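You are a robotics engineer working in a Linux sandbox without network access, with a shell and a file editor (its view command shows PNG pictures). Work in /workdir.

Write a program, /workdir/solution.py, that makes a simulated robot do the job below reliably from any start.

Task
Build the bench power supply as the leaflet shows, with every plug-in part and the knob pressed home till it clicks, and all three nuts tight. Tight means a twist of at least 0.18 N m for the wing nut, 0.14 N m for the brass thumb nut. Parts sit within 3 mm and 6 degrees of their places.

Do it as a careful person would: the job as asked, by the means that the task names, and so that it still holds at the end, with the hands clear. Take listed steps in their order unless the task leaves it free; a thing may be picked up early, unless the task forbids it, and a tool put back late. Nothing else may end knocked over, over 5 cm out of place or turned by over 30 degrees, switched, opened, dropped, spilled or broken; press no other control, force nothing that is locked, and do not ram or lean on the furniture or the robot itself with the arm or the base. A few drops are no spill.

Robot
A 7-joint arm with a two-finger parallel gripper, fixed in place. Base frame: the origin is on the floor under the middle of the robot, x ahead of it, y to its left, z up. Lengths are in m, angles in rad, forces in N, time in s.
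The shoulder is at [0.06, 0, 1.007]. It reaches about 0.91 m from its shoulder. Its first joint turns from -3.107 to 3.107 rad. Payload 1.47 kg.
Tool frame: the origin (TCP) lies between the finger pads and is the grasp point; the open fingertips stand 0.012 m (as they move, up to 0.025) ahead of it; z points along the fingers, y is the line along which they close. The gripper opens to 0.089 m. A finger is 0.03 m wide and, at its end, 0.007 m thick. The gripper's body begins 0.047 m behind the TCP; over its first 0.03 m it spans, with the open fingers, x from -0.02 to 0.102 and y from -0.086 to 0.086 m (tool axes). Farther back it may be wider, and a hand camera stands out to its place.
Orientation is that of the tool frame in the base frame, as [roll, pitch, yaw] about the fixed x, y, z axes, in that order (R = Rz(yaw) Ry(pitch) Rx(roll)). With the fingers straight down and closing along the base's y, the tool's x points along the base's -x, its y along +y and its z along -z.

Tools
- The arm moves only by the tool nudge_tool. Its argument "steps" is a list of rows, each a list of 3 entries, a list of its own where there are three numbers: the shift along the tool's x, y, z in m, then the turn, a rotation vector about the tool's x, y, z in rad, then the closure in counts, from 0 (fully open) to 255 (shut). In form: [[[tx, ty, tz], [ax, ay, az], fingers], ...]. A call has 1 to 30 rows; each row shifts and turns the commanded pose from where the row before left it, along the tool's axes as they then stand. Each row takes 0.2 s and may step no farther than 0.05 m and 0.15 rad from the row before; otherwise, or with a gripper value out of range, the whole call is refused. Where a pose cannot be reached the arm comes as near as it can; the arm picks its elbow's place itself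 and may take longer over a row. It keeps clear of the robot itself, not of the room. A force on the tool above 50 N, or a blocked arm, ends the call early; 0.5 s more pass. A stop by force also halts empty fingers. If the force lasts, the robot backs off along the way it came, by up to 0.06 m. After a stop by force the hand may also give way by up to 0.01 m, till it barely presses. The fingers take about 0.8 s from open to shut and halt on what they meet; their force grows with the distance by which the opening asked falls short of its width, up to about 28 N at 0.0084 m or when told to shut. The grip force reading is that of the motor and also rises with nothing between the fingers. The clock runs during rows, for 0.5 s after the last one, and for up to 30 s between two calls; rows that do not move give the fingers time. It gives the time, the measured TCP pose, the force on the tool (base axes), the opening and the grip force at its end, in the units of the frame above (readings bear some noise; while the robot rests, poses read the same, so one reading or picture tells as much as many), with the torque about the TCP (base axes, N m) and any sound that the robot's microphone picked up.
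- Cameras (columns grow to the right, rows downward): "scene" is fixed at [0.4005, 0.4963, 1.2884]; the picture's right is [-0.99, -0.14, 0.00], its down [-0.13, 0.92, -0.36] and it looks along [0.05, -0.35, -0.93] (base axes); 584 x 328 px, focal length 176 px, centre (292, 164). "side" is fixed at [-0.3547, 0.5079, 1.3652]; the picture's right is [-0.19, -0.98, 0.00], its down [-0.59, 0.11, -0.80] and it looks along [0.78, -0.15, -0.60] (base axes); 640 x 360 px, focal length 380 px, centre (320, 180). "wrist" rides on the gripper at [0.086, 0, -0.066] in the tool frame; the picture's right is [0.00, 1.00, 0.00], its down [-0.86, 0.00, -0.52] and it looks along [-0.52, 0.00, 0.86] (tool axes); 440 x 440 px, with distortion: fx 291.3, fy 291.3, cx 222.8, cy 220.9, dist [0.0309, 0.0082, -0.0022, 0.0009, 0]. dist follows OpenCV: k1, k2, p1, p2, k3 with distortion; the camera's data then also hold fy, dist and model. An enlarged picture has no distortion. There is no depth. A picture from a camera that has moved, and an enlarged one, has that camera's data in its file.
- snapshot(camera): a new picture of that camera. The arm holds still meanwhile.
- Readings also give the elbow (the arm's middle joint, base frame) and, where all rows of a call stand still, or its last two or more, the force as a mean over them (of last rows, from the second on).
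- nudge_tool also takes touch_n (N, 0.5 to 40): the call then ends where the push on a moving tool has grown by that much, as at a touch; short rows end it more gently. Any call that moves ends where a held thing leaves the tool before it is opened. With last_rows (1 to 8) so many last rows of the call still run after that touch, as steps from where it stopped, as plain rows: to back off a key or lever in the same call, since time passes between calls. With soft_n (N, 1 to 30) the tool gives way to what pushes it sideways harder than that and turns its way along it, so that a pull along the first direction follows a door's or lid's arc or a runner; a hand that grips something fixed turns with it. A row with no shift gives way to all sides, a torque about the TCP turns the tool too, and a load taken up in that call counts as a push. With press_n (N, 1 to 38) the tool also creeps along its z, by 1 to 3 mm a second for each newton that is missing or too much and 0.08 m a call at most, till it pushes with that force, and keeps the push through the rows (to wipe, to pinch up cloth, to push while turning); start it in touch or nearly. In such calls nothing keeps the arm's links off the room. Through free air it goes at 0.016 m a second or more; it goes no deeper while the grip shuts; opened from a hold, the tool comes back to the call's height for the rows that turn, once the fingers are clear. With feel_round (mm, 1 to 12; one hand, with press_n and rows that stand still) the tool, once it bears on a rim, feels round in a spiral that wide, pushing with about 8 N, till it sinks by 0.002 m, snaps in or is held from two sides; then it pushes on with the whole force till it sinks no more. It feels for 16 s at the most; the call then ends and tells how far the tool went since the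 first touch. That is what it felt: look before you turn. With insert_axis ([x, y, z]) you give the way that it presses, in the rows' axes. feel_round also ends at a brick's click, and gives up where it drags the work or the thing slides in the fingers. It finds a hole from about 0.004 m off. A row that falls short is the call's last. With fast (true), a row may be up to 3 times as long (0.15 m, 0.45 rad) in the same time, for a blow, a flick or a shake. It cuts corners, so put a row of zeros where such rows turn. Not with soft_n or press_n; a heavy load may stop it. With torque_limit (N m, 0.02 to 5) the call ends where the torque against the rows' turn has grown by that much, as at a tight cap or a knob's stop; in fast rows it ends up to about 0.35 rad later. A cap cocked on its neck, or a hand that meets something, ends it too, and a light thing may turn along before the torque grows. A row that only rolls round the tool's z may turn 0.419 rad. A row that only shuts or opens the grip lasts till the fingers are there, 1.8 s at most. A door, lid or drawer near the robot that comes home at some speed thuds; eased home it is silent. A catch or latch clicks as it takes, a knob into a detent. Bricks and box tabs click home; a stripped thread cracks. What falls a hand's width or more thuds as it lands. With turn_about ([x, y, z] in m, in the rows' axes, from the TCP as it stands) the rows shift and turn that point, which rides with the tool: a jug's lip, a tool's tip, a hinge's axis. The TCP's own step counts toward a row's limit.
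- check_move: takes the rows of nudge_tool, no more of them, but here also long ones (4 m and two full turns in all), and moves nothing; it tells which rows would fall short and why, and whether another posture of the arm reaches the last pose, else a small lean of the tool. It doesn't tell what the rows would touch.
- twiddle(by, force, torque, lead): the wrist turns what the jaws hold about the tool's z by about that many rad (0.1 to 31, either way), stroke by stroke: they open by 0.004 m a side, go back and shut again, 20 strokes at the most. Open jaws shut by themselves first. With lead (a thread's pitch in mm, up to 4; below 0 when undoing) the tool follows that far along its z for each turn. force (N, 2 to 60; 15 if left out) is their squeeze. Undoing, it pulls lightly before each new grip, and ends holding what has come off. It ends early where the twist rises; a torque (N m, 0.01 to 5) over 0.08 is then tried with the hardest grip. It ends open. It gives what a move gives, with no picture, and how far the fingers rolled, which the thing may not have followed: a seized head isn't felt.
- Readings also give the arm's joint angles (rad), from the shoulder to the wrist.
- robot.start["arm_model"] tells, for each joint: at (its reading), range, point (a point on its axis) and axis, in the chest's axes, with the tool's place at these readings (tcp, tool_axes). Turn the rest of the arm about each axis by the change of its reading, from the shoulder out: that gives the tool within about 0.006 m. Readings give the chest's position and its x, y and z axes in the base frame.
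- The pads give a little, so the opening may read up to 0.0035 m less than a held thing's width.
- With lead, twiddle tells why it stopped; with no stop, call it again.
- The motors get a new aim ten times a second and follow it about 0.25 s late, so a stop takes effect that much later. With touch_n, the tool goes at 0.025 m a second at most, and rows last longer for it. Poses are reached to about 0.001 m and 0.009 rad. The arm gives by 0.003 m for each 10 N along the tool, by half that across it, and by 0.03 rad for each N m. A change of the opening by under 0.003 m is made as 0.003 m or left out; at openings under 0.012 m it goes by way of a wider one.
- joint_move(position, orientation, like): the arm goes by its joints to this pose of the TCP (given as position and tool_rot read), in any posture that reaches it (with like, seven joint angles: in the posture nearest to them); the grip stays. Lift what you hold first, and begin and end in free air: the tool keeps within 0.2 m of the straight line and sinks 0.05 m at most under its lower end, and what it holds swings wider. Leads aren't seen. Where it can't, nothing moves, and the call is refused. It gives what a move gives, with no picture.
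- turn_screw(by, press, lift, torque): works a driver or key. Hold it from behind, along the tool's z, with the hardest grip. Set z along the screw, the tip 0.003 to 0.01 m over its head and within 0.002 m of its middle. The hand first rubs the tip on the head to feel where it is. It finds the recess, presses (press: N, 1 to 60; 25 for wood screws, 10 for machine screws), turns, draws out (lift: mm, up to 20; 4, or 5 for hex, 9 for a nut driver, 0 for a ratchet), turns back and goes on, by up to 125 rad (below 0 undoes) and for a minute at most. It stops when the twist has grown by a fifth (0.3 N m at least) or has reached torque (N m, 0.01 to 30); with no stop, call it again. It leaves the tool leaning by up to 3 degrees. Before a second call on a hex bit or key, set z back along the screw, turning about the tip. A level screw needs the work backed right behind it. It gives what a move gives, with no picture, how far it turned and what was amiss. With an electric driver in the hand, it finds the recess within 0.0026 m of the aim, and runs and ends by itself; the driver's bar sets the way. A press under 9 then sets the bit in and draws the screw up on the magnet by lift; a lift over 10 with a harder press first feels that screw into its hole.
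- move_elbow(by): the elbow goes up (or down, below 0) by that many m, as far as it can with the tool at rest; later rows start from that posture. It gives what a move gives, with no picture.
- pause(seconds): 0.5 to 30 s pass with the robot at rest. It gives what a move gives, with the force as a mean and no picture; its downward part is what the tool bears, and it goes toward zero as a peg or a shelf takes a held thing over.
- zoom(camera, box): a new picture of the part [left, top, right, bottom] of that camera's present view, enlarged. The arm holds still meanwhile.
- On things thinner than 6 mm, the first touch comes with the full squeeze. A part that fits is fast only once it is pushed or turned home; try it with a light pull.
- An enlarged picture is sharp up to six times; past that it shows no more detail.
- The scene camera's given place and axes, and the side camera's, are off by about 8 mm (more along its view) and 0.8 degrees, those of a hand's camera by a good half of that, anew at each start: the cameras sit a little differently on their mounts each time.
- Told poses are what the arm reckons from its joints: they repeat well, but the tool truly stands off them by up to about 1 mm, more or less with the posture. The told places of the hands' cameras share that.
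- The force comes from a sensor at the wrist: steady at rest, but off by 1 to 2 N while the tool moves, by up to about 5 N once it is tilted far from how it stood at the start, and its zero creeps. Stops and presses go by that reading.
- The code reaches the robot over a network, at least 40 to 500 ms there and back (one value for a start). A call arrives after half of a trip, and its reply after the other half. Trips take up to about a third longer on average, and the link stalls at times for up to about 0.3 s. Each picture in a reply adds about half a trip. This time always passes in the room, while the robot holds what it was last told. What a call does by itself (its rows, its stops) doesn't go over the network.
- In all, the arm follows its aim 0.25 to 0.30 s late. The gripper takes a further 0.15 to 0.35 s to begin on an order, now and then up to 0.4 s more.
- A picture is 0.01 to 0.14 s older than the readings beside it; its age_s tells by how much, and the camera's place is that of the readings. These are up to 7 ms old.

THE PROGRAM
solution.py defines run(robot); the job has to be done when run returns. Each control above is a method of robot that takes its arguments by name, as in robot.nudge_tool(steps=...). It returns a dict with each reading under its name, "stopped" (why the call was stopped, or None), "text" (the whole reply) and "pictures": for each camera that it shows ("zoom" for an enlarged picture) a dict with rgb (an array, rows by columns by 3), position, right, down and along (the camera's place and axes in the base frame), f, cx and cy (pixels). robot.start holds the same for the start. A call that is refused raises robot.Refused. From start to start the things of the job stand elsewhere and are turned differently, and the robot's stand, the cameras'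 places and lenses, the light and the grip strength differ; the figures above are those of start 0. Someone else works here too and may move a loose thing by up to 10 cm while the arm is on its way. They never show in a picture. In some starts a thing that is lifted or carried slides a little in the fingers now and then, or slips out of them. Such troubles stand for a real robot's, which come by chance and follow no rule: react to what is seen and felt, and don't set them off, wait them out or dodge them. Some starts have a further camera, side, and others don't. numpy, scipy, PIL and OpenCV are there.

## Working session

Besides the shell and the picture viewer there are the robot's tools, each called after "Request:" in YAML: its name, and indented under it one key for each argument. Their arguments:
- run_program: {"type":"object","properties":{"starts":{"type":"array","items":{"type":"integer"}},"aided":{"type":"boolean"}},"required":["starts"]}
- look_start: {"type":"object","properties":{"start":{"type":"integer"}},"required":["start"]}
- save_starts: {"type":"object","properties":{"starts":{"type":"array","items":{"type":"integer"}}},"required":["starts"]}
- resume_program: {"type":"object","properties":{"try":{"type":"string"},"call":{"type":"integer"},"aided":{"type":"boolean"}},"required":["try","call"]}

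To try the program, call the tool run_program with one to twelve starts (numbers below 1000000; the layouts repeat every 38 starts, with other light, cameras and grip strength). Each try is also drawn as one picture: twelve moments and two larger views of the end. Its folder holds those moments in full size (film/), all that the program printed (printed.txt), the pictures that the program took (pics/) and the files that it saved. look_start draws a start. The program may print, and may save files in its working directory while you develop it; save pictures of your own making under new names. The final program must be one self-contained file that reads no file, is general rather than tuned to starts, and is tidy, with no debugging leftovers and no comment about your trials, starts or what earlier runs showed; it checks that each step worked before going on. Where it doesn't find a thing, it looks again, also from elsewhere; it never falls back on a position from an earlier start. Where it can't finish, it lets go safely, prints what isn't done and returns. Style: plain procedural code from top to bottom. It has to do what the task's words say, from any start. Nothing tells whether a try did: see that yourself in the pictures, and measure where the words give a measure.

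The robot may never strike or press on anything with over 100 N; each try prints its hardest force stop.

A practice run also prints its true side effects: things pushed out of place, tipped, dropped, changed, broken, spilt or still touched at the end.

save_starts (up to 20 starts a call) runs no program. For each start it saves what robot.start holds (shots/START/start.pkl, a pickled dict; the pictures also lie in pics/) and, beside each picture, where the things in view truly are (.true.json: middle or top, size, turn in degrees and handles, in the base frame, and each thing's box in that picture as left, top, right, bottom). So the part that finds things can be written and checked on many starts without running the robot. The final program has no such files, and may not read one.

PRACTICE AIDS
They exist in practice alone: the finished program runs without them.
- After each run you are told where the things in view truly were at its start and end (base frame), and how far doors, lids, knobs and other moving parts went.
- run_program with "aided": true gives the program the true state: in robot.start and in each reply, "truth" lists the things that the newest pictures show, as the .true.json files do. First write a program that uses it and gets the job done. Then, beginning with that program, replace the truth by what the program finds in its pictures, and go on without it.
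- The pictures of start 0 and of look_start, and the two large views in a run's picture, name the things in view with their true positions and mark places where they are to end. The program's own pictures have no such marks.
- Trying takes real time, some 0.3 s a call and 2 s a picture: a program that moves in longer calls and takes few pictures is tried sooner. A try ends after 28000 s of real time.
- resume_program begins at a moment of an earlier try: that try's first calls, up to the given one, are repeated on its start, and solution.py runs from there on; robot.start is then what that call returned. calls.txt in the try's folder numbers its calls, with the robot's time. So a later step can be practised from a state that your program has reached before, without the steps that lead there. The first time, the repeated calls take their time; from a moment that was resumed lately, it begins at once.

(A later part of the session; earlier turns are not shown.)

```bash
cd /workdir && cat src/h_hand.py src/z_dev.py src/z_main.py src/y_debug.py
```

```text
# ---------------------------------------------------------------- taking and putting down

def creep(job, pose, back, heights, touch=4.0):
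    """Closes in on a pose by stages, from the side of back, until the tool touches something.
    Gives how far short of the pose the tool stands, and whether it touched."""
    for height in heights:
        goal = shifted(pose, back * height)
        for _ in range(2):
            before = tool_pose(job)
            stride = np.clip(np.linalg.norm((goal - before)[:3, 3]) / 5, 1.0, 4.0)
            stopped = nudge(job, rows_through(job, [goal], stride), touch_n=touch)
            debug('  creep', height, np.round((tool_pose(job) - goal)[:3, 3], 2), np.round(np.degrees(rotation_vector(tool_pose(job)[:3, :3] @ goal[:3, :3].T)), 2), job['reply']['ft_force'], stopped and stopped[:25])
            if not stopped or height == heights[-1]:
                break
        if stopped:
            break
        mend_aim(job)
    return float((tool_pose(job) - pose)[:3, 3] @ back), bool(stopped)


def look_closely(job, move):
    """Finds the part anew on the way down to it."""
    part = move['part']
    middle, radius = middle_of(part), part['shape']['radius']
    job['gap'] = move['gaps'][0]
    above = shifted(move['tool'], 25 * move['normal'])
    part['failed'].append(move['tool'][:3, :3])
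    go(job, raised(above, HOVER - 25), height_maps(job))
    views = [look(job, middle, radius + 40)]
    travel(job, raised(above, 22))
    views.append(look(job, middle, radius + 12))
    found = find_part(job, part, views, middle[:2] - 35, middle[:2] + 35)
    debug_found('close', job, part, found, views)
    if not convincing(job, part, found, max(0.5, 0.59 - 0.03 * part['misses'])):
        part['misses'] += 1
        lose(part, middle)
        raise Setback(f'the {part["name"]} is not where it was seen')
    part['failed'].pop()
    note_pose(job, part, found['pose'])


def approach(job, part):
    """Brings the hand over the part, or over one in its way; gives the move."""
    move = choose_move(job, part)
    for _ in range(3):
        debug_move(move)
        look_closely(job, move)
        planned, move = move, choose_move(job, part)
        change = inverse(planned['tool']) @ move['tool']
        if move['part'] is planned['part'] and np.linalg.norm(change[:3, 3]) < 25 and np.trace(change[:3, :3]) > 2.8:
            debug_move(move)
            return move
    part, before = move['part'], move['part']['pose']
    look_closely(job, move)
    if not inside(solids_of([part]), apply(before, part['shape']['hull']), 1.5).all():
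        raise Setback(f'the views of the {part["name"]} do not agree')
    part['pose'] = before
    return move


def drag(job, move):
    """Draws a part away from what hems it in, with a light push on its top."""
    part = move['part']
    travel(job, raised(move['tool'], 10))
    short, touched = creep(job, move['tool'], UP, (5, -3), 2.5)
    if touched and short < 3:
        way = job['aim'][:3, :3].T @ (move['end'] - move['tool'])[:3, 3]
        nudge(job, [[(way / 10000).tolist(), [0, 0, 0], counts(0.0)]] * 10, press_n=3)
        part['pose'] = move['pose']
    debug('  dragged', short, touched)
    travel(job, raised(job['aim'], 20), stride=8.0)


def pose_in_hand(shape, before, tool, view, margin):
    """How a held shape sits between the pads, the share of its edges that agree, and whether it has
    slid. One picture tells little of its distance and pitch, so a slide has to be the better
    account of it by the margin."""
    middle = apply(before, shape['middle'])
    sight = unit(middle - LENS[:3, 3])

    def change(pose, start):
        moved_by = inverse(tool) @ pose @ inverse(start)
        return apply(moved_by, middle) - middle, rotation_vector(moved_by)

    def fitted(start, reaches, firmness):
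        def between_pads(pose):
            shift, spin = change(pose, start)
            return np.r_[firmness * shift @ sight, 0.5 * shift[1], spin * (100, 15 * firmness, 100)]

        pose = fit_edges(shape, tool @ start, [view], reaches, belief=between_pads)
        return pose, edge_share(shape, pose, [view])

    def oddness(shift, spin):
        return np.linalg.norm(shift * (0.01, 0.02, 0.005), axis=-1) + 0.15 * spin

    def worth(fit):
        shift, spin = change(fit[0], before)
        return fit[1] - oddness(shift, np.linalg.norm(spin))

    kept, share = max((fitted(before, (reach, 0.6, 0.5, 0.4), 40) for reach in (0.7, 1.5)), key=worth)
    if share < 0.96 - margin:
        slides = lattice(np.arange(-36, 37) * 0.35, np.arange(-2, 3) * 0.35, np.arange(-4, 5) * 2.5)
        slides = slides @ np.array([np.cross((0, 1, 0), sight), (0, 1, 0), sight])
        pitches = np.arange(-30, 31, 2.0)
        turned = [frame(middle, turn((0, 1, 0), pitch)) @ frame(-middle) @ before for pitch in pitches]
        scores = scan_edges(shape, tool @ turned, slides @ tool[:3, :3].T, view)
        scores = scores / max(scores.max(), 1e-6) - oddness(slides, np.radians(np.abs(pitches))[:, None])
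        starts = [before]
        for _ in range(6):
            i, j = np.unravel_index(scores.argmax(), scores.shape)
            starts.append(shifted(turned[i], slides[j]))
            scores[np.ix_(np.abs(pitches - pitches[i]) < 3, np.linalg.norm(slides - slides[j], axis=1) < 1.5)] = -9
        slid = max((fitted(start, (0.8, 0.6, 0.5, 0.4), 0.7) for start in starts), key=worth)
        if worth(slid) > worth((kept, share)) + margin:
            return inverse(tool) @ slid[0], slid[1], True
    return inverse(tool) @ kept, share, False


def check_hold(job, margin=0.08):
    """Measures how the held part sits between the pads, in case it has slid. Gives the view, or
    None if other things hide most of the part."""
    part, before = job['held'], job['in_hand']
    shape, pose = part['shape'], tool_pose(job) @ before
    middle = apply(pose, shape['middle'])
    view = look(job, middle, shape['radius'] + 14)
    in_the_open = len(outline(shape, pose, view, view['screens'])[0])
    view['screens'] += near(FURNITURE + solids_of(others(job)), (middle + view['camera'][:3, 3]) / 2, 60)
    if len(outline(shape, pose, view, view['screens'])[0]) <= 0.4 * in_the_open:
        debug('  hidden in hand')
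        return None
    in_hand, edges, slid = pose_in_hand(job['likeness'], before, tool_pose(job), view, margin)
    debug_found('SLID' if slid else 'held' if margin < 0.1 else 'ref', job, part, dict(pose=tool_pose(job) @ in_hand, edges=edges, colour=0, flat=True), [view], tool_pose(job) @ before, tool_pose(job))
    if edges < 0.45:
        raise Setback(f'the {part["name"]} does not sit in the fingers as it should')
    job.update(in_hand=in_hand, slid=job['slid'] or slid)
    return view


def grip(job, move):
    """Goes down round the part and shuts the fingers; notes how the part looks between them."""
    part, normal, width = move['part'], move['normal'], move['width']
    tool, pose = move['tool'], part['pose']
    low_wing = part['name'] == 'wing nut' and abs(pose[2, 2]) < 0.7
    top = (apply(pose, part['shape']['corners']) @ normal).max()
    depth = top - (apply(tool, finger_points(width, move['gaps'][0])) @ normal).min()
    job['gap'] = move['gaps'][0]
    travel(job, shifted(tool, normal * (depth + 12)))
    short, touched = creep(job, tool, normal, (depth + 4, 3, -6 if low_wing else 0), 3.0)
    if short > 3:
        raise Setback(f'a finger met something {short:.0f} mm short of the grasp')
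    if touched and not low_wing:
        travel(job, shifted(job['aim'], normal))
    gap = set_gap(job, width - part['shape']['squeeze'])
    debug('  grip', width, gap, job['reply']['grip_force'], job['reply']['ft_force'], 'short', round(short, 2), touched)
    if not max(width - 4.5, width / 2) < gap < width + 2.5:
        raise Setback(f'the fingers closed to {gap:.0f} mm instead of {width:.0f} mm')
    job.update(held=part, move=move, likeness=part['shape'], slid=False, in_hand=inverse(tool_pose(job)) @ pose)
    job['in_hand'][1, 3] = (inverse(tool) @ pose)[1, 3]
    view = check_hold(job, 0.22)
    if view:
        job['likeness'] = as_seen(part['shape'], tool_pose(job) @ job['in_hand'], view)


def draw_out(job, way):
    """Draws the held part away; one that sticks in its holder is eased out with a steady pull."""
    goal = shifted(job['aim'], way * 14)
    if creep(job, goal, -way, (0,), 20.0)[0] > 5:
        nudge(job, still(job, 8), press_n=16, soft_n=3, insert_axis=(job['aim'][:3, :3].T @ way).tolist())
        debug_rep(job, 'pull')
        job['slid'] = True
        if (goal - tool_pose(job))[:3, 3] @ way > 5:
            raise Setback(f'the {job["held"]["name"]} does not come away')


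def take(job, move):
    """Grips the part and lifts it clear. If that fails it is left where it is, to be sought anew."""
    part = move['part']
    middle = middle_of(part)
    try:
        grip(job, move)
        draw_out(job, move['normal'])
    except Setback:
        part['failed'].append(move['tool'][:3, :3])
        lose(part, middle)
        job['held'] = None
        set_gap(job, max(move['gaps'][0], job['reply']['finger_gap'] * 1000 + 3))
        raise


def end_of(job, move):
    """The tool's pose that brings the held part, as it now sits, to the goal of the move, and
    how far above that pose the hand has to stop."""
    end, maps = move['pose'] @ inverse(job['in_hand']), height_maps(job)
    for drop in move['drop'] + np.arange(5.0):
        if np.isfinite(crowding(maps, raised(end, drop + 0.7), move['width'], SLACKS[-1])):
            if posture(job, end, 0.0) is not None:
                return end, drop
    raise Setback(f'the {move["part"]["name"]} has slid too far in the fingers')


def release(job, gap):
    """Opens the fingers and lifts them clear of the part."""
    part = job['held']
    part['pose'], job['held'] = tool_pose(job) @ job['in_hand'], None
    set_gap(job, gap)
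    top = apply(part['pose'], part['shape']['corners'])[:, 2].max()
    rise = top + 8 - apply(tool_pose(job), finger_points(gap, gap))[:, 2].min()
    travel(job, raised(job['aim'], max(rise, 8)), stride=8.0)


def lay_down(job, move, end):
    """Lowers the held part till it stands on the plate, and lets go of it."""
    part = move['part']
    short, touched = creep(job, end, UP, (5, -6 if job['slid'] else -3))
    debug('  down', round(short, 2), touched)
    if short > (8 if job['slid'] else 4):
        job['felt'].append(rod(60, (0, 45), 'any', at=apply(end @ job['in_hand'], part['shape']['middle'])[:2]))
        raise Setback(f'the {part["name"]} met something {short:.0f} mm above the plate')
    release(job, move['gaps'][1])
    note_pose(job, part, part['pose'])


def set_down(job, move):
    """Stands or lays the held part on the plate."""
    go(job, raised(move['end'], 18), height_maps(job))
    check_hold(job)
    lay_down(job, move, raised(*end_of(job, move)))


def put_aside(job):
    """Lays the held part on a free spot the way it was taken up, to take it anew."""
    part, move, maps = job['held'], job['move'], height_maps(job)
    goals = holder_goals(part, maps) if in_holder(part['pose']) else []
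    goals += resting_goals(job, part, maps, [part['pose'][:3, :3]], 'shift', 0.3)
    ends = np.array([raised(goal['pose'], goal['drop']) for goal in goals]).reshape(-1, 4, 4) @ inverse(job['in_hand'])
    risks = (np.minimum(crowding(maps, ends, move['width'], SLACKS[0]), 1) + [goal['risk'] for goal in goals]
             - 0.01 * np.sum(ends[:, :3, :3] * tool_pose(job)[:3, :3], (1, 2)))
    for i in np.argsort(risks):
        if strain(job, ends[i], {}) < 0.2:
            aside = dict(move, **goals[i], end=ends[i], gaps=[move['width'] + 2 * SLACKS[0]] * 2)
            if aside['purpose'] == 'hold':
                return put_in_holder(job, aside)
            go(job, raised(ends[i], 30), maps)
            return lay_down(job, aside, ends[i])
    raise Setback('there is no free spot to put it on')


PLAIN_NUDGE, DROPS = nudge, []


def nudge(job, rows, **options):
    part = job['held']
    number = part and [p is part for p in job['parts']].index(True)
    if part and number in DROPS and not options and sum(np.hypot(*(job['aim'][:2, :3] @ r[0])) > 0.008 for r in rows) >= 4:
        DROPS.remove(number)
        k = int(RNG.integers(0, min(4, len(rows) - 3)))
        job.update(held=None, gap=job['move']['width'] + 10)
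        PLAIN_NUDGE(job, rows[:k] + [[r[0], r[1], counts(job['gap'])] for r in rows[k:k + 3]] + still(job, 2))
        lose(part, apply(tool_pose(job) @ job['in_hand'], part['shape']['middle']))
        raise Setback('DROPPED on purpose')
    return PLAIN_NUDGE(job, rows, **options)


def run(robot):
    import traceback
    global RNG
    key = round(robot.start['position'][0], 4)
    DROPS.extend(PLAN.get(KEYS.get(key), []))
    RNG = np.random.default_rng(int(key * 1e4) + SEED)
    wanted = ONLY.get(KEYS.get(key), range(20))
    robot = Counted(robot)
    job = debug_load(robot, STATE) if STATE else new_job(robot)
    try:
        if not STATE:
            find_bench(job)
            calibrate(job)
            survey(job)
            debug_save(job, 'survey')
        skipped = 0
        for number, part in enumerate(job['parts']):
            if not part['done'] and number in wanted and skipped < 2 and time.time() - T0 < LIMIT:
                try:
                    fit(job, part)
                except Setback as setback:
                    print(f'Skipped: {setback}')
                    skipped += 1
                    let_go(job)
    except Setback as setback:
        print(f'Stopped: {setback}')
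    except Exception:
        debug('CRASH', traceback.format_exc()); print('CRASH')
    finish(job)
    debug_save(job, 'end')
KEYS = {x: s for s, x in enumerate([0.4469, 0.4215, 0.398, 0.4737, 0.3571, 0.4226, 0.462, 0.3823, 0.4499, 0.4099, 0.2615, 0.1357, 0.4543, 0.3587, 0.1107, 0.3723, 0.3886, 0.2368, 0.3694, 0.3785])}
PATIENCE, LIMIT, SEED, ONLY = 6, 3700, 0, {}
PLAN = {0: [0, 4, 8, 12, 17], 1: [1, 5, 9, 13, 19], 3: [2, 6, 10, 14, 18], 4: [3, 7, 11, 15, 16], 8: [0, 3, 8, 14, 19], 9: [2, 4, 7, 12, 17], 10: [3, 6, 8, 13, 16], 12: [1, 5, 9, 15, 18]}


def run(robot):
    robot = Counted(robot)
    job = debug_load(robot, STATE) if STATE else new_job(robot)
    try:
        if not STATE:
            find_bench(job)
            calibrate(job)
            survey(job)
            debug_save(job, 'survey')
        for part in job['parts']:
            if not part['done']:
                fit(job, part)
    except Setback as setback:
        print(f'Stopped: {setback}')
    finish(job)
    debug_save(job, 'end')


import pickle, time, zlib, base64
LOGF, SHOTS, CALLS = [], [], [0]
np.set_printoptions(suppress=True, precision=2, linewidth=200)
def debug(*a):
    if not LOGF: LOGF.append(open('log.txt', 'w'))
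    print('%4d' % CALLS[0], *a, file=LOGF[0], flush=True)
def slim(v):
    return {k: x for k, x in v.items() if k in ('rgb', 'f', 'told', 'camera', 'centre', 'screens', 'range')}
class Counted:
    def __init__(self, robot): self.r = robot; self.start = robot.start; self.Refused = robot.Refused
    def __getattr__(self, name):
        def call(**k):
            CALLS[0] += 1
            r = getattr(self.r, name)(**k)
            with open('calls_full.txt', 'a') as f: print(CALLS[0], name, {a: (b if a != 'steps' else len(b)) for a, b in k.items()}, '\n   ', ' | '.join(r['text'].split('\n')), file=f)
            return r
        return call
def debug_lean(t):
    return '%d%s' % (degrees_between(t[:3, 2], -UP), 'h' if t[2, 0] > 0.05 else 'l' if t[2, 0] < -0.05 else '')
def debug_move(m):
    debug(' move', m['part']['name'], m['purpose'], '%.2f' % m['risk'], debug_lean(m['tool']), debug_lean(m['end']), 'w', m['width'], 'drop', m['drop'], m['gaps'], 'tcp in part', apply(inverse(m['part']['pose']), m['tool'][:3, 3]), 'to', m['pose'][:3, 3])
def debug_rep(job, tag):
    r = job['reply']; t = tool_pose(job)
    debug('  ', tag, (t @ job['in_hand'] if job['held'] else t)[:3, 3], 'aim', (job['aim'] - t)[:3, 3], r['ft_force'], r['wrist_torque'], r['finger_gap'], [l[:60] for l in r['text'].split('\n')[10:] if not l.startswith(('chest', 'joint', 'elbow'))])
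def debug_shot(tag, view, shape, pose, screens=(), whole=True):
    size = 220
    c, d = project(view, apply(pose, shape['middle'])); h = shape['radius'] * 1.3 * view['f'] / d
    if whole: c, h = np.array([220, 220]), 220
    k = size / 2 / h; M = np.array([[k, 0, size / 2 - k * c[0]], [0, k, size / 2 - k * c[1]]])
    im = cv2.warpAffine(np.ascontiguousarray(view['rgb'][..., ::-1]), M, (size, size), flags=cv2.INTER_CUBIC)
    pts = outline(shape, pose, view, [*screens, *view['screens']])[1]
    for p in project(view, apply(pose, pts))[0] * k + M[:, 2]:
        cv2.circle(im, tuple(np.round(p).astype(int).tolist()), 0, (255, 0, 255) if shape.get('colour') not in ('purple', 'red', 'rubber') else (0, 255, 0), -1)
    t = '%d %s' % (CALLS[0], tag); cv2.putText(im, t, (2, 11), 0, 0.4, (0, 0, 0), 2); cv2.putText(im, t, (2, 11), 0, 0.4, (0, 255, 255), 1)
    SHOTS.append(1); cv2.imwrite('s%03d_%s.jpg' % (len(SHOTS), tag.split()[0].split('*')[0]), im, [1, 92])
def debug_found(tag, job, part, found, views, before=None, axes=None):
    if found is None: return debug(' ', tag, part['name'], 'NONE')
    pose = found['pose']; before = part['pose'] if before is None else before; m = apply(pose, part['shape']['middle'])
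    A = np.eye(3) if axes is None else axes[:3, :3]
    change = '' if before is None else ((m - apply(before, part['shape']['middle'])) @ A, np.degrees(rotation_vector(pose[:3, :3] @ before[:3, :3].T)) @ A)
    debug(' ', tag, part['name'], 'c%.2f e%.2f' % (found['colour'], found['edges']), '' if found['flat'] else 'LEAN', m, 'up', pose[2, :3], *change)
    vs = sorted(seeing(views, m), key=lambda v: -v['f'] / v['range'] if tag != 'survey' else np.abs(project(v, m)[0] - 220).max())
    if vs: debug_shot('%s %.2f %.2f' % (tag, found['colour'], found['edges']), vs[0], part['shape'], pose, whole=False)
    if tag not in ('survey', 'review') and (found['edges'] < 0.7 or KEEP): pickle.dump(dict(views=[slim(v) for v in views], state=debug_state(job), index=[p is part for p in job['parts']].index(True), found=found, before=before, tool=tool_pose(job)), open('v%04d_%s.pkl' % (CALLS[0], tag.split('*')[0]), 'wb'))
def debug_state(job):
    s = {k: v for k, v in job.items() if k not in ('robot', 'move', 'parts', 'held', 'sockets', 'holders', 'ground', 'skyline', 'floor', 'lens', 'reply', 'likeness')}
    s['likeness_edges'] = job['likeness']['edges'] if job['held'] else None
    s['lens'] = dict({k: v for k, v in job['lens'].items() if k in ('f', 'cx', 'cy')}, rgb=np.zeros((440, 1), 'u1'))
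    s['reply'] = {k: v for k, v in job['reply'].items() if k != 'pictures'}
    s['parts'] = [{k: p[k] for k in p if k not in ('shape', 'seat', 'entry', 'fixing')} for p in job['parts']]
    s['held'] = next((i for i, p in enumerate(job['parts']) if p is job['held']), None)
    s['move'] = job.get('move') and dict(job['move'], part=None)
    return s
T0 = time.time()
def debug_save(job, tag=''):
    debug('CHECKPOINT', tag, 'clock %.0f cpu %.0f real %.0f mem %d' % (job['reply']['clock'], time.process_time(), time.time() - T0, __import__('resource').getrusage(0).ru_maxrss // 1024)); pickle.dump(debug_state(job), open('c%04d.pkl' % CALLS[0], 'wb'))
def debug_load(robot, s):
    if isinstance(s, str): s = pickle.loads(zlib.decompress(base64.b64decode(s)))
    ground = draw_heights(np.full(MAP_SIZE, DESK_TOP, 'f4'), GROUND + FURNITURE)
    job = dict(s, robot=robot, parts=make_parts(), sockets=make_shape(SOCKETS, 2.5, 3000), holders=make_shape(HOLDERS, 2.0, 1500), ground=ground, skyline=widen(ground, 45))
    for p, q in zip(job['parts'], s['parts']): p.update(q)
    job['held'] = None if s['held'] is None else job['parts'][s['held']]; job['floor'] = floor_of(job); job.setdefault('tool', told_pose(job['reply'])); job.setdefault('felt', []); job.setdefault('clicks', 0)
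    if job.get('move'): job['move']['part'] = job['held']
    if job['held']: job['likeness'] = dict(job['held']['shape'], edges=s['likeness_edges']) if 'likeness_edges' in s else job['held']['shape']
    return job
STATE = None
KEEP = False
```

```bash
cd /workdir && cat src/b_models.py
```

```text
# ---------------------------------------------------------------- the kit and the bench
# A part's frame has its origin in the middle of the face it sits on, and its axes as mounted.

def pins(x, y, places):
    return [box(x, y, (-6, 0), 'steel', at=place) for place in places]


def hole(diameter, z, at=(0, 0), colour='hole'):
    return rod(diameter, (z - 0.05, z + 0.05), colour, at=at, sides=16)


def relay(colour):
    return [box(21, 28, (0, 5), 'black', 0.8), box(21, 28, (5, 34), colour, 1.0),
            box(12.4, 4, (34, 34.8), 'black', at=(0, 9)),
            *pins(5, 1.6, [(-5, 7), (5, 7)]), *pins(1.6, 5.6, [(0, -7)])]


def fuse(colour):
    return [box(29, 9, (0, 19), colour, 0.7), box(29, 10.2, (19, 22), colour, 0.5),
            *pins(8, 1.6, [(-8.5, 0), (8.5, 0)])]


def wing(side):
    ring = [(5, 2.3), (8.9, 2.3), (16, 10.3), (16, 16.7), (10, 16.7), (5, 8.2)]
    return prism([(side * x, -1.5, z) for x, z in ring], [(side * x, 1.5, z) for x, z in ring],
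                 'steel')


def kind(solids, colour, symmetry, grips, **more):
    """symmetry: like turns about z (0 if round). grips: closing axis, width, z from and to,
    half breadth of the face that the pads meet, and its x and y if it is off the middle.
    dig: how far the fingertips may bear on what a thin part lies on."""
    return dict(dict(solids=solids, colour=colour, symmetry=symmetry, grips=grips, holders=[],
                     spins=symmetry == 0, reversible=False, tilts=[], squeeze=OPEN, slack=4.0, dig=0.0), **more)


RELAY_GRIPS = [('y', 28, 0, 34, 10.5), ('x', 21, 0, 34, 14), ('z', 40.4, 14.2, 14.2, 2)]
FUSE_GRIPS = [('y', 10.2, 0, 22, 14.5), ('x', 29, 0, 22, 4.5), ('z', 28, 8, 8, 1)]
KINDS = {
    'rubber pad': kind([rod(54, (0, 2.6), 'rubber', 0.4, sides=32), hole(7, 2.6), hole(7, 0)],
                       'rubber', 0, [('x', 54, 0, 2.6, 0)], reversible=True, squeeze=4.0, dig=2.5),
    'transformer': kind([rod(50.2, (0, 4), 'copper', top=58.2, sides=32),
                         rod(58.2, (4, 24), 'copper', sides=32),
                         rod(58.2, (24, 28), 'copper', top=50.2, sides=32),
                         rod(28, (-0.05, 28.05), 'core')],
                        'copper', 0, [('x', 58.2, 4, 24, 0), ('z', 28, 14, 14, 25)],
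                        reversible=True),
    'clamp disc': kind([rod(48, (0, 2), 'black', sides=32), rod(47.4, (2, 6), 'steel', 0.3, sides=32),
                        hole(7, 6), hole(7, 0)], 'steel', 0, [('x', 48, 0, 6, 0)]),
    'wing nut': kind([rod(13.6, (0, 8.5), 'steel', 0.5), hole(6.5, 0), hole(6.5, 8.5),
                      wing(-1), wing(1)],
                     'steel', 2, [('y', 3, 13, 16.7, 13), ('x', 31.6, 10.3, 16.7, 0, 0, -1.5),
                                  ('z', 16.7, 8.3, 8.3, 2), ('y', 13.6, 0, 8.5, 0)], spins=True),
    'capacitor': kind([rod(22.8, (0, 1.1), 'blue', top=25), rod(25, (1.1, 2), 'blue'),
                       rod(25.04, (2, 6.1), 'steel'), rod(25, (6.1, 30.8), 'blue'),
                       rod(25.04, (30.8, 35), 'yellow'), rod(25, (35, 41), 'blue'),
                       rod(25, (41, 42), 'blue', top=23), rod(19.7, (42, 42.3), 'steel')],
                      'blue', 0, [('x', 25, 2, 41, 0), ('z', 42.3, 21, 21, 9)]),
    'rectifier': kind([box(28, 28, (0, 11), 'black', 0.8), box(28, 28, (11, 14), 'steel'),
                       *[box(1.6, 28, (14, 30), 'steel', at=(x, 0))
                         for x in np.linspace(-13.2, 13.2, 6)],
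                       *pins(6, 1.6, [(-8, -8), (8, -8), (-8, 8), (8, 8)])],
                      'steel', 2, [('x', 28, 0, 30, 14), ('y', 28, 0, 30, 14), ('z', 36, 12, 12, 7)]),
    'terminal block': kind([box(13, 31, (0, 23), 'green', 0.7),
                            *pins(2, 2, [(0, -10), (0, 0), (0, 10)]),
                            *[rod(5.6, (23, 23.3), 'steel', at=(0, y), sides=12) for y in (-10, 0, 10)]],
                           'green', 2, [('x', 13, 0, 23, 15.5), ('y', 31, 0, 23, 6.5), ('z', 29.3, 8.6, 8.6, 1)],
                           holders=[(345, 30)]),
    'regulator card': kind([box(12, 60, (0, 10), 'black', 0.3),
                            box(1.6, 58, (10, 52.2), 'card', at=(-4, 0)),
                            box(9.2, 26, (18.3, 50.8), 'black', 0.3, at=(1.4, 13.9)),
                            *[box(7.3, 9, (39.3, 49.1), 'blue', 0.7, at=(0.45, y)) for y in (-8.1, -20.1)],
                            box(7.3, 9, (20.3, 30), 'yellow', 0.7, at=(0.45, -15)),
                            *pins(1.6, 17, [(0, 14)]), *pins(1.6, 27, [(0, -13)])],
                           'card', 1, [('x', 10.8, 22, 50.8, 8, 0.6, 7), ('y', 60, 0, 10, 5),
                                       ('y', 51.5, 39.3, 49.1, 3.6, 0.5, 1.15), ('y', 58, 10, 52.2, 0.8, -4, 0)],
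                           holders=[(345, 130)]),
    'orange relay': kind(relay('orange'), 'orange', 1, RELAY_GRIPS, slack=6.8),
    'white relay': kind(relay('white'), 'white', 1, RELAY_GRIPS, slack=6.8),
    'purple relay': kind(relay('purple'), 'purple', 1, RELAY_GRIPS, slack=6.8),
    'red fuse': kind(fuse('red'), 'red', 2, FUSE_GRIPS, slack=6.8, holders=[(-200, 90), (-200, 145)]),
    'yellow fuse': kind(fuse('yellow'), 'yellow', 2, FUSE_GRIPS, slack=6.8, holders=[(-200, 90), (-200, 145)]),
    'spacer': kind([rod(14, (0, 35), 'white', 0.7), hole(5.8, 0), hole(5.8, 35)], 'white', 0,
                   [('x', 14, 0, 35, 0), ('z', 35, 17.5, 17.5, 5)], reversible=True),
    'meter panel': kind([box(180, 40, (0, 6), 'black'), box(52, 28, (6, 13), 'white', 0.5, at=(-22, 0)),
                         box(44, 20, (13, 13.05), 'red', at=(-22, 0)),
                         rod(11.6, (6, 8), 'steel', at=(34, 0), sides=12),
                         rod(6, (8, 17.3), 'steel', 0.7, at=(34, 0), sides=16),
                         hole(6.3, 6, (-75, 0)), hole(6.3, 6, (75, 0))],
                        'red', 1, [('y', 40, 0, 6, 20)], mark=(-22, 0, 13)),
    'knob': kind([rod(22.1, (0, 10.5), 'red'), rod(22.1, (10.5, 14.5), 'red'),
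                  rod(22.1, (14.5, 17), 'red', top=19), hole(6.5, 0)],
                 'red', 0, [('x', 22.1, 0, 15, 0), ('z', 17, 8.5, 8.5, 8)]),
    'thumb nut': kind([rod(13.1, (0, 2.9), 'brass'), rod(18.3, (2.9, 3.4), 'brass', top=19.4),
                       rod(19.4, (3.4, 12.5), 'brass'), rod(19.4, (12.5, 13), 'brass', top=18.3),
                       hole(6.8, 0), hole(5.6, 13)],
                      'brass', 0, [('x', 19.8, 3, 12, 0), ('z', 13, 6.5, 6.5, 5)], tilts=[(0, 0.78, 0.62)]),
}

# The leaflet's steps in their order: the part, its seat, how it is fixed, and how far above its
# seat it meets its stud or socket.
LEAFLET = [
    ('rubber pad', (-97, 209, 12), 'slide', 45), ('transformer', (-97, 209, 14.6), 'slide', 42.4),
    ('clamp disc', (-97, 209, 42.6), 'slide', 14.4), ('wing nut', (-97, 209, 48.6), 'screw', 8.4),
    ('capacitor', (20, 216, 12), 'plug', 12.2), ('capacitor', (64, 216, 12), 'plug', 12.2),
    ('rectifier', (-30, 216, 20), 'plug', 8),
    ('terminal block', (116, 132, 20), 'plug', 8), ('regulator card', (114, 206, 20), 'plug', 8),
    ('orange relay', (-12, 158, 20), 'plug', 8), ('white relay', (26, 158, 20), 'plug', 8),
    ('purple relay', (64, 158, 20), 'plug', 8),
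    ('yellow fuse', (-62, 144, 20), 'plug', 8), ('red fuse', (-108, 144, 20), 'plug', 8),
    ('spacer', (-75, 100, 12), 'slide', 47), ('spacer', (75, 100, 12), 'slide', 47),
    ('meter panel', (0, 100, 47), 'slide', 12),
    ('thumb nut', (-75, 100, 53), 'screw', 6), ('thumb nut', (75, 100, 53), 'screw', 6),
    ('knob', (34, 100, 55), 'plug', 9.3),
]

BOARD_MIDDLE = np.array([0.0, 162.3, 12.0])
SOCKETS = [
    *[box(26.8, 33.8, (12, 28), 'black', at=(x, 158)) for x in (-12, 26, 64)],
    *[box(34.8, 14.8, (12, 28), 'black', at=(x, 144)) for x in (-108, -62)],
    box(33.8, 33.8, (12, 28), 'ivory', at=(-30, 216)),
    box(17.9, 65.9, (12, 28), 'ivory', at=(114, 206)),
    box(18.8, 36.8, (12, 28), 'card', at=(116, 132)),
    *[rod(31.2, (12, 24.2), 'mirror', at=(x, 216)) for x in (20, 64)],
    *[hole(28.7, 24.2, (x, 216), 'mirror') for x in (20, 64)],
    *[rod(4.9, (12, 59), 'mirror', 1.0, at=(x, 100), sides=12) for x in (-75, 75)],
    rod(5.9, (12, 57), 'mirror', 1.0, at=(-97, 209), sides=12),
]
BOARD = [box(268, 170, (0, 10), 'steel', at=BOARD_MIDDLE[:2]),
         box(262, 164, (10, 12), 'board', at=BOARD_MIDDLE[:2])]
HOLDERS = [
    *[box(27, 34, (0, 8), 'black', at=(x, 215)) for x in (200, 260, 320)],
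    *[box(35, 15, (0, 8), 'black', at=(-200, y)) for y in (90, 145)],
    box(19, 37, (0, 8), 'black', at=(345, 30)), box(34, 34, (0, 8), 'black', at=(-265, 210)),
    box(18, 66, (0, 8), 'black', at=(345, 130)),
]
RESTS = [
    *[box(20, 8, (0, 6), 'wood', at=(x, y)) for x in (-124, 124) for y in (73, 251.5)],
    *[box(8, 20, (0, 6), 'wood', at=(x, y)) for x in (-139, 139) for y in (86, 238.5)],
    *[rod(5.5, (0, 10), 'wood', at=(x, 69), sides=8) for x in (187, 241)],
    *[rod(30, (0, 10), 'wood', at=(-340, y)) for y in (30, 210)],
    *[rod(5.5, (10, 18), 'wood', at=(-340, y), sides=8) for y in (30, 210)],
    *[box(24, 46, (0, 10), 'wood', at=(x, 0)) for x in (-50, 50)],
]
DESK_TOP = -11.0
GROUND = [box(1310, 600, (-30, DESK_TOP - 0.1), 'wood', at=(211, 218)),
          box(872, 590, (-20, DESK_TOP), 'mat', at=(-2, 217)),
          box(792, 305, (DESK_TOP, -0.1), 'wood', at=(0, 108.5)),
          box(786, 299, (-1, 0), 'plate', at=(0, 108.5))]
FURNITURE = [
    prism([(-214, 277, -11), (214, 277, -11), (214, 430, -11), (-214, 430, -11)],
          [(-214, 423, 255), (214, 423, 255), (214, 430, 255), (-214, 430, 255)], 'any'),
    box(296, 230, (-11, 80), 'any', at=(378, 392)), box(210, 220, (-11, 82), 'any', at=(-333, 400)),
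    box(190, 215, (-11, 28), 'any', at=(600, 100)), box(300, 300, (-11, 36), 'any', at=(572, -237)),
    box(240, 260, (-11, 150), 'any', at=(600, -240)), box(1400, 40, (-11, 900), 'any', at=(100, 530)),
]


def make_shape(solids, spacing, samples=450):
    """Solids with samples of their edges and of their coloured faces."""
    corners = np.vstack([np.vstack([s['low'], s['high']]) for s in solids])
    middle = (corners.min(0) + corners.max(0)) / 2
    area = np.linalg.norm(face_samples(solids, 5)[1], axis=1).sum()
    points, areas, colours = face_samples(solids, np.sqrt(area / samples))
    shown = np.isin(colours, MATERIALS) & ~inside(solids, points + 4.2 * unit(areas))
    edges = edge_samples(solids, spacing)
    hull = np.vstack([edges[::len(edges) // 90 + 1, :3], corners[::len(corners) // 70 + 1]])
    return dict(solids=solids, edges=edges, corners=corners, middle=middle,
                radius=np.linalg.norm(corners - middle, axis=1).max(),
                hull=hull, body=hull[hull[:, 2] > -0.1],
                faces=(points[shown].astype('f4'), areas[shown].astype('f4'),
                       np.array([MATERIALS.index(c) for c in colours[shown]])))


def make_parts():
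    """One record for each part of the leaflet; its pose is None until it has been found."""
    shapes = {name: {**info, **make_shape(info['solids'], 2.5 if name == 'meter panel' else 1.2)}
              for name, info in KINDS.items()}
    return [dict(name=name, shape=shapes[name], seat=frame(seat), fixing=fixing, entry=entry,
                 pose=None, last=np.zeros(3), failed=[], shifts=0, misses=0, searches=0, sought=False,
                 placed=False, done=False)
            for name, seat, fixing, entry in LEAFLET]


def middle_of(part):
    return apply(part['pose'], part['shape']['middle'])


def lose(part, place):
    """Notes that the part is no longer known to be anywhere, and where it was last."""
    part.update(pose=None, last=place, placed=False, sought=False)


def solids_of(parts):
    return [s for p in parts if p['pose'] is not None for s in moved(p['shape']['solids'], p['pose'])]


def others(job, part=None):
    return [p for p in job['parts'] if p is not part and p is not job['held']]


def fixtures(job):
    return HOLDERS + RESTS + moved(BOARD + SOCKETS, job['board'])


# ---------------------------------------------------------------- the hand

LENS = frame((86.45, 0, -66.25), np.array([[0, 1, 0], [-0.8563, 0, -0.5165], [-0.5165, 0, 0.8563]]).T)


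def tip_depth(gap):
    """How far the fingertips stand ahead of the TCP."""
    return 25.0 - 0.0108 * (gap / 2 - 9.8) ** 2


def finger_solids(gap):
    tip, solids = tip_depth(gap), []
    for side in (-1, 1):
        solids += [box(32, 8, (tip - 40, tip + 0.5), 'any', at=(0, side * (gap / 2 + 3.5))),
                   box(19, 8, (tip - 45, tip - 7), 'any', at=(0, side * (gap / 2 + 10.5))),
                   box(30, 45, (-80, tip - 39), 'any', at=(0, side * (gap / 2 + 24)))]
    return solids


def lattice(xs, ys, zs):
    return np.stack(np.meshgrid(xs, ys, zs), -1).reshape(-1, 3).astype(float)


def finger_points(width, gap):
    """Points round the fingers as they close from this gap on a thing of this width."""
    tip = max(tip_depth(width), tip_depth(gap))
    pad = np.linspace(width / 2 + 0.7, gap / 2 + 7, 5)
    back = gap / 2 + np.array([10.5, 13.5])
    one = np.vstack([
        lattice(np.linspace(-13.5, 13.5, 10), pad, [tip]),
        lattice([-15.5, 15.5], pad, tip - np.array([2, 5, 8, 12, 16, 21, 27, 33, 39])),
        lattice([-7, -2, 2, 7], back, [tip - 8]),
        lattice([-8.5, 8.5], back, tip - np.array([11, 17, 24, 32])),
        *[lattice([-14, 0, 14], [gap / 2 + y], [tip - z])
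          for y, z in ((10, 39), (17, 41), (23, 47), (30, 51), (37, 53), (44, 55))]])
    return np.vstack([one, one * [1, -1, 1]])


BODY_POINTS = np.vstack([
    lattice(np.linspace(-23, 23, 5), np.linspace(-48, 48, 9), [-47]),
    *[lattice([-x, x], np.linspace(-48, 48, 9), [z]) for x, z in ((27, -62), (30, -80), (36, -115))],
    lattice([-54, -42], [-18, -6, 6, 18], [-79, -100, -121]),
    *[lattice([x], [-12, 0, 12], [z])
      for x, z in ((74, -76), (84, -67), (94, -61), (101, -72), (108, -83), (60, -92), (48, -102))],
    *[lattice([50 * np.cos(a)], [50 * np.sin(a)], [-150, -190]) for a in np.arange(12) * np.pi / 6]])
SIGHT_POINTS = LENS[:3, 3] + np.linspace(0.1, 0.85, 16)[:, None] * ((0, 0, 14) - LENS[:3, 3])


# ---------------------------------------------------------------- room to move

MAP_CORNER = np.array([-620.0, -300.0])
MAP_SIZE = (860, 1340)
MARGINS = (0.7, 1.5, 3.0, 5.0)


def draw_heights(heights, solids):
    for s in solids:
        corners = np.vstack([s['low'], s['high']])[:, :2] - MAP_CORNER
        x0, y0 = np.maximum(np.floor(corners.min(0)).astype(int), 0)
        x1, y1 = np.minimum(np.ceil(corners.max(0)).astype(int) + 1, MAP_SIZE[::-1])
        if x1 <= x0 or y1 <= y0:
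            continue
        x, y = np.meshgrid(np.arange(x0, x1) + MAP_CORNER[0], np.arange(y0, y1) + MAP_CORNER[1])
        top, bottom = np.full(x.shape, 1e4), np.full(x.shape, -1e4)
        for (nx, ny, nz), offset in zip(s['normals'], s['offsets']):
            level = (offset + 0.3 * np.hypot(nx, ny) - nx * x - ny * y) / (nz if abs(nz) > 1e-6 else 1e-6)
            top, bottom = (np.minimum(top, level), bottom) if nz >= -1e-6 else (top, np.maximum(bottom, level))
        patch = heights[y0:y1, x0:x1]
        patch[:] = np.where(top >= bottom, np.maximum(patch, top), patch)
    return heights


def widen(heights, margin):
    reach = int(np.ceil(margin))
    x, y = np.meshgrid(*[np.arange(-reach, reach + 1)] * 2)
    return cv2.dilate(heights, (np.hypot(x, y) <= margin + 0.35).astype('u1'))


def height_maps(job, part=None):
    """The height of all things but this part and the held one, widened by each of the margins."""
    heights = draw_heights(job['ground'].copy(), fixtures(job) + solids_of(others(job, part)) + job['felt'])
    return {margin: widen(heights, margin) for margin in (*MARGINS, 9.0)}


def cell(x, y):
    left, front = (MAP_CORNER - 0.5).tolist()
    return (np.clip(y - front, 0, MAP_SIZE[0] - 1).astype('i4') * MAP_SIZE[1]
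            + np.clip(x - left, 0, MAP_SIZE[1] - 1).astype('i4'))


def height_at(heights, points):
    return heights.take(cell(points[..., 0], points[..., 1]))


def headroom(heights, poses, points):
    """How far the points could sink, at each of the poses, before they touch."""
    x, y, z = (np.asarray(poses, 'f4')[..., i, :] @ np.vstack([points.T, np.ones(len(points))]).astype('f4')
               for i in range(3))
    return (z - heights.take(cell(x, y))).min(-1)
```

```bash
cd /workdir/tmp && cat lg.sh; cat cc.py; ls ../runs | tail -14; python cc.py 029_start19 945 962 230
```

```text
#!/bin/bash
# lg.sh RUN FROM TO [exclude-regex] [width]
awk -v a=$2 -v b=$3 '$1>=a && $1<=b' /workdir/runs/$1/log.txt | grep -v -E "${4:-creep|review}" | sed -E 's/\[ +/[/g; s/ +\]/]/g; s/ +/ /g; s/tcp in part/@/; s/\. /. /g' | cut -c1-${5:-150}
import sys,re
run,a,b=sys.argv[1],int(sys.argv[2]),int(sys.argv[3])
L=open(f'/workdir/runs/{run}/calls_full.txt').read().split('\n')
for h,t in zip(L[::2],L[1::2]):
    n=int(h.split()[0])
    if a<=n<=b:
        f=[x.strip() for x in t.split(' | ')]
        keep=[x for x in f if not x.startswith(('clock','tool_rot','chest','elbow','mean force','wrist_torque','grip_force','joints allow','picture')) and x]
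        print(re.sub(r"nudge_tool |'|[{}]|position.*like|orientation.*",'',h)[:70],'|',' '.join(keep).replace('position: ','').replace('ft_force: ','F').replace('finger_gap: ','g').replace('joint angles: ','q').replace(', ',' ')[:int(sys.argv[4]) if len(sys.argv)>4 else 230])
028_start6
028_start7
029_start0
029_start1
029_start10
029_start12
029_start15
029_start19
029_start3
029_start4
029_start6
029_start7
029_start8
029_start9
945 steps: 4  | [0.3789 0.3852 0.856] F[-0.1 -0.6 -0.3] g0.0272 q[0.597 0.25 0.295 2.079 -0.098 0.827 1.477]
946 steps: 2  | [0.3789 0.3849 0.8938] F[0.0 -0.5 0.1] g0.0272 q[0.59 0.188 0.304 2.039 -0.07 0.925 1.457]
947 joint_move : [0.8775236046482793, 0.2290841783148122, -5.575645049 | [0.3784 0.3845 0.895] F[0.1 -0.5 -0.4] g0.0272 q[0.902 0.176 -0.026 2.04 0.009 0.927 1.655]
948 steps: 2  | [0.3784 0.3842 0.8572] F[0.0 -0.5 -0.2] g0.0272 q[0.897 0.236 -0.019 2.082 0.01 0.827 1.653]
949 zoom camera: wrist, box: [0, 0, 440, 440]  | 1.02 times; it has an f cx and cy of its own
950 steps: 6, touch_n: 3.0  | [0.3786 0.3845 0.8374] F[-0.1 -0.4 -0.3] g0.0272 q[0.895 0.272 -0.017 2.096 0.01 0.775 1.653]
951 steps: 5, touch_n: 3.0  | [0.3785 0.3845 0.8339] F[0.4 -0.7 -0.3] g0.0272 q[0.895 0.278 -0.017 2.1 0.01 0.766 1.653]
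952 steps: 2  | [0.3787 0.3845 0.834] F[1.0 0.0 -0.1] g0.0179 q[0.895 0.278 -0.019 2.1 0.01 0.766 1.66]
953 steps: 5, press_n: 2, torque_limit: 0.11  | [0.3765 0.384 0.8298] F[-2.5 -1.4 2.1] g0.0175 q[1.545 0.379 -0.702 2.077 0.346 0.822 3.091] stops so far: 1 the hardest at 50 N stopped in row 5: the force on the tool passed its limit at 50 N (the readings are from after the sto
954 steps: 2  | [0.3783 0.3838 0.8299] F[1.0 -0.8 0.9] g0.0256 q[1.515 0.372 -0.679 2.075 0.346 0.822 3.082] stops so far: 1 the hardest at 50 N
955 steps: 16  | [0.378 0.3846 0.8333] F[0.3 -0.4 -0.2] g0.0256 q[0.639 0.297 0.244 2.082 -0.073 0.792 -2.904] stops so far: 1 the hardest at 50 N
956 steps: 2  | [0.3779 0.3848 0.833] F[-0.1 -0.5 -0.3] g0.0175 q[0.641 0.297 0.244 2.082 -0.077 0.792 -2.901] stops so far: 1 the hardest at 50 N
957 steps: 1  | [0.3779 0.3849 0.833] F[0.0 -1.4 -0.7] g0.0175 q[0.672 0.297 0.209 2.079 -0.059 0.796 -2.608] stops so far: 1 the hardest at 50 N
958 steps: 1  | [0.3779 0.3849 0.8329] F[-0.6 -0.8 0.4] g0.0175 q[0.703 0.295 0.178 2.079 -0.044 0.794 -2.325] stops so far: 1 the hardest at 50 N
959 steps: 1  | [0.3779 0.385 0.8329] F[-0.3 -0.8 0.0] g0.0175 q[0.735 0.293 0.145 2.082 -0.03 0.791 -2.037] stops so far: 1 the hardest at 50 N
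960 steps: 1  | [0.3778 0.385 0.8329] F[2.2 1.2 -0.3] g0.0175 q[0.768 0.288 0.112 2.087 -0.017 0.784 -1.74] stops so far: 1 the hardest at 50 N
961 steps: 13, press_n: 2, torque_limit: 0.11  | [0.3775 0.3847 0.8317] F[1.0 2.5 0.0] g0.0175 q[1.681 0.435 -0.86 2.065 0.463 0.862 3.082] stops so far: 1 the hardest at 50 N
962 steps: 2  | [0.3775 0.3844 0.8314] F[0.6 -0.5 -0.8] g0.0256 q[1.721 0.457 -0.908 2.061 0.499 0.873 3.058] stops so far: 1 the hardest at 50 N
```

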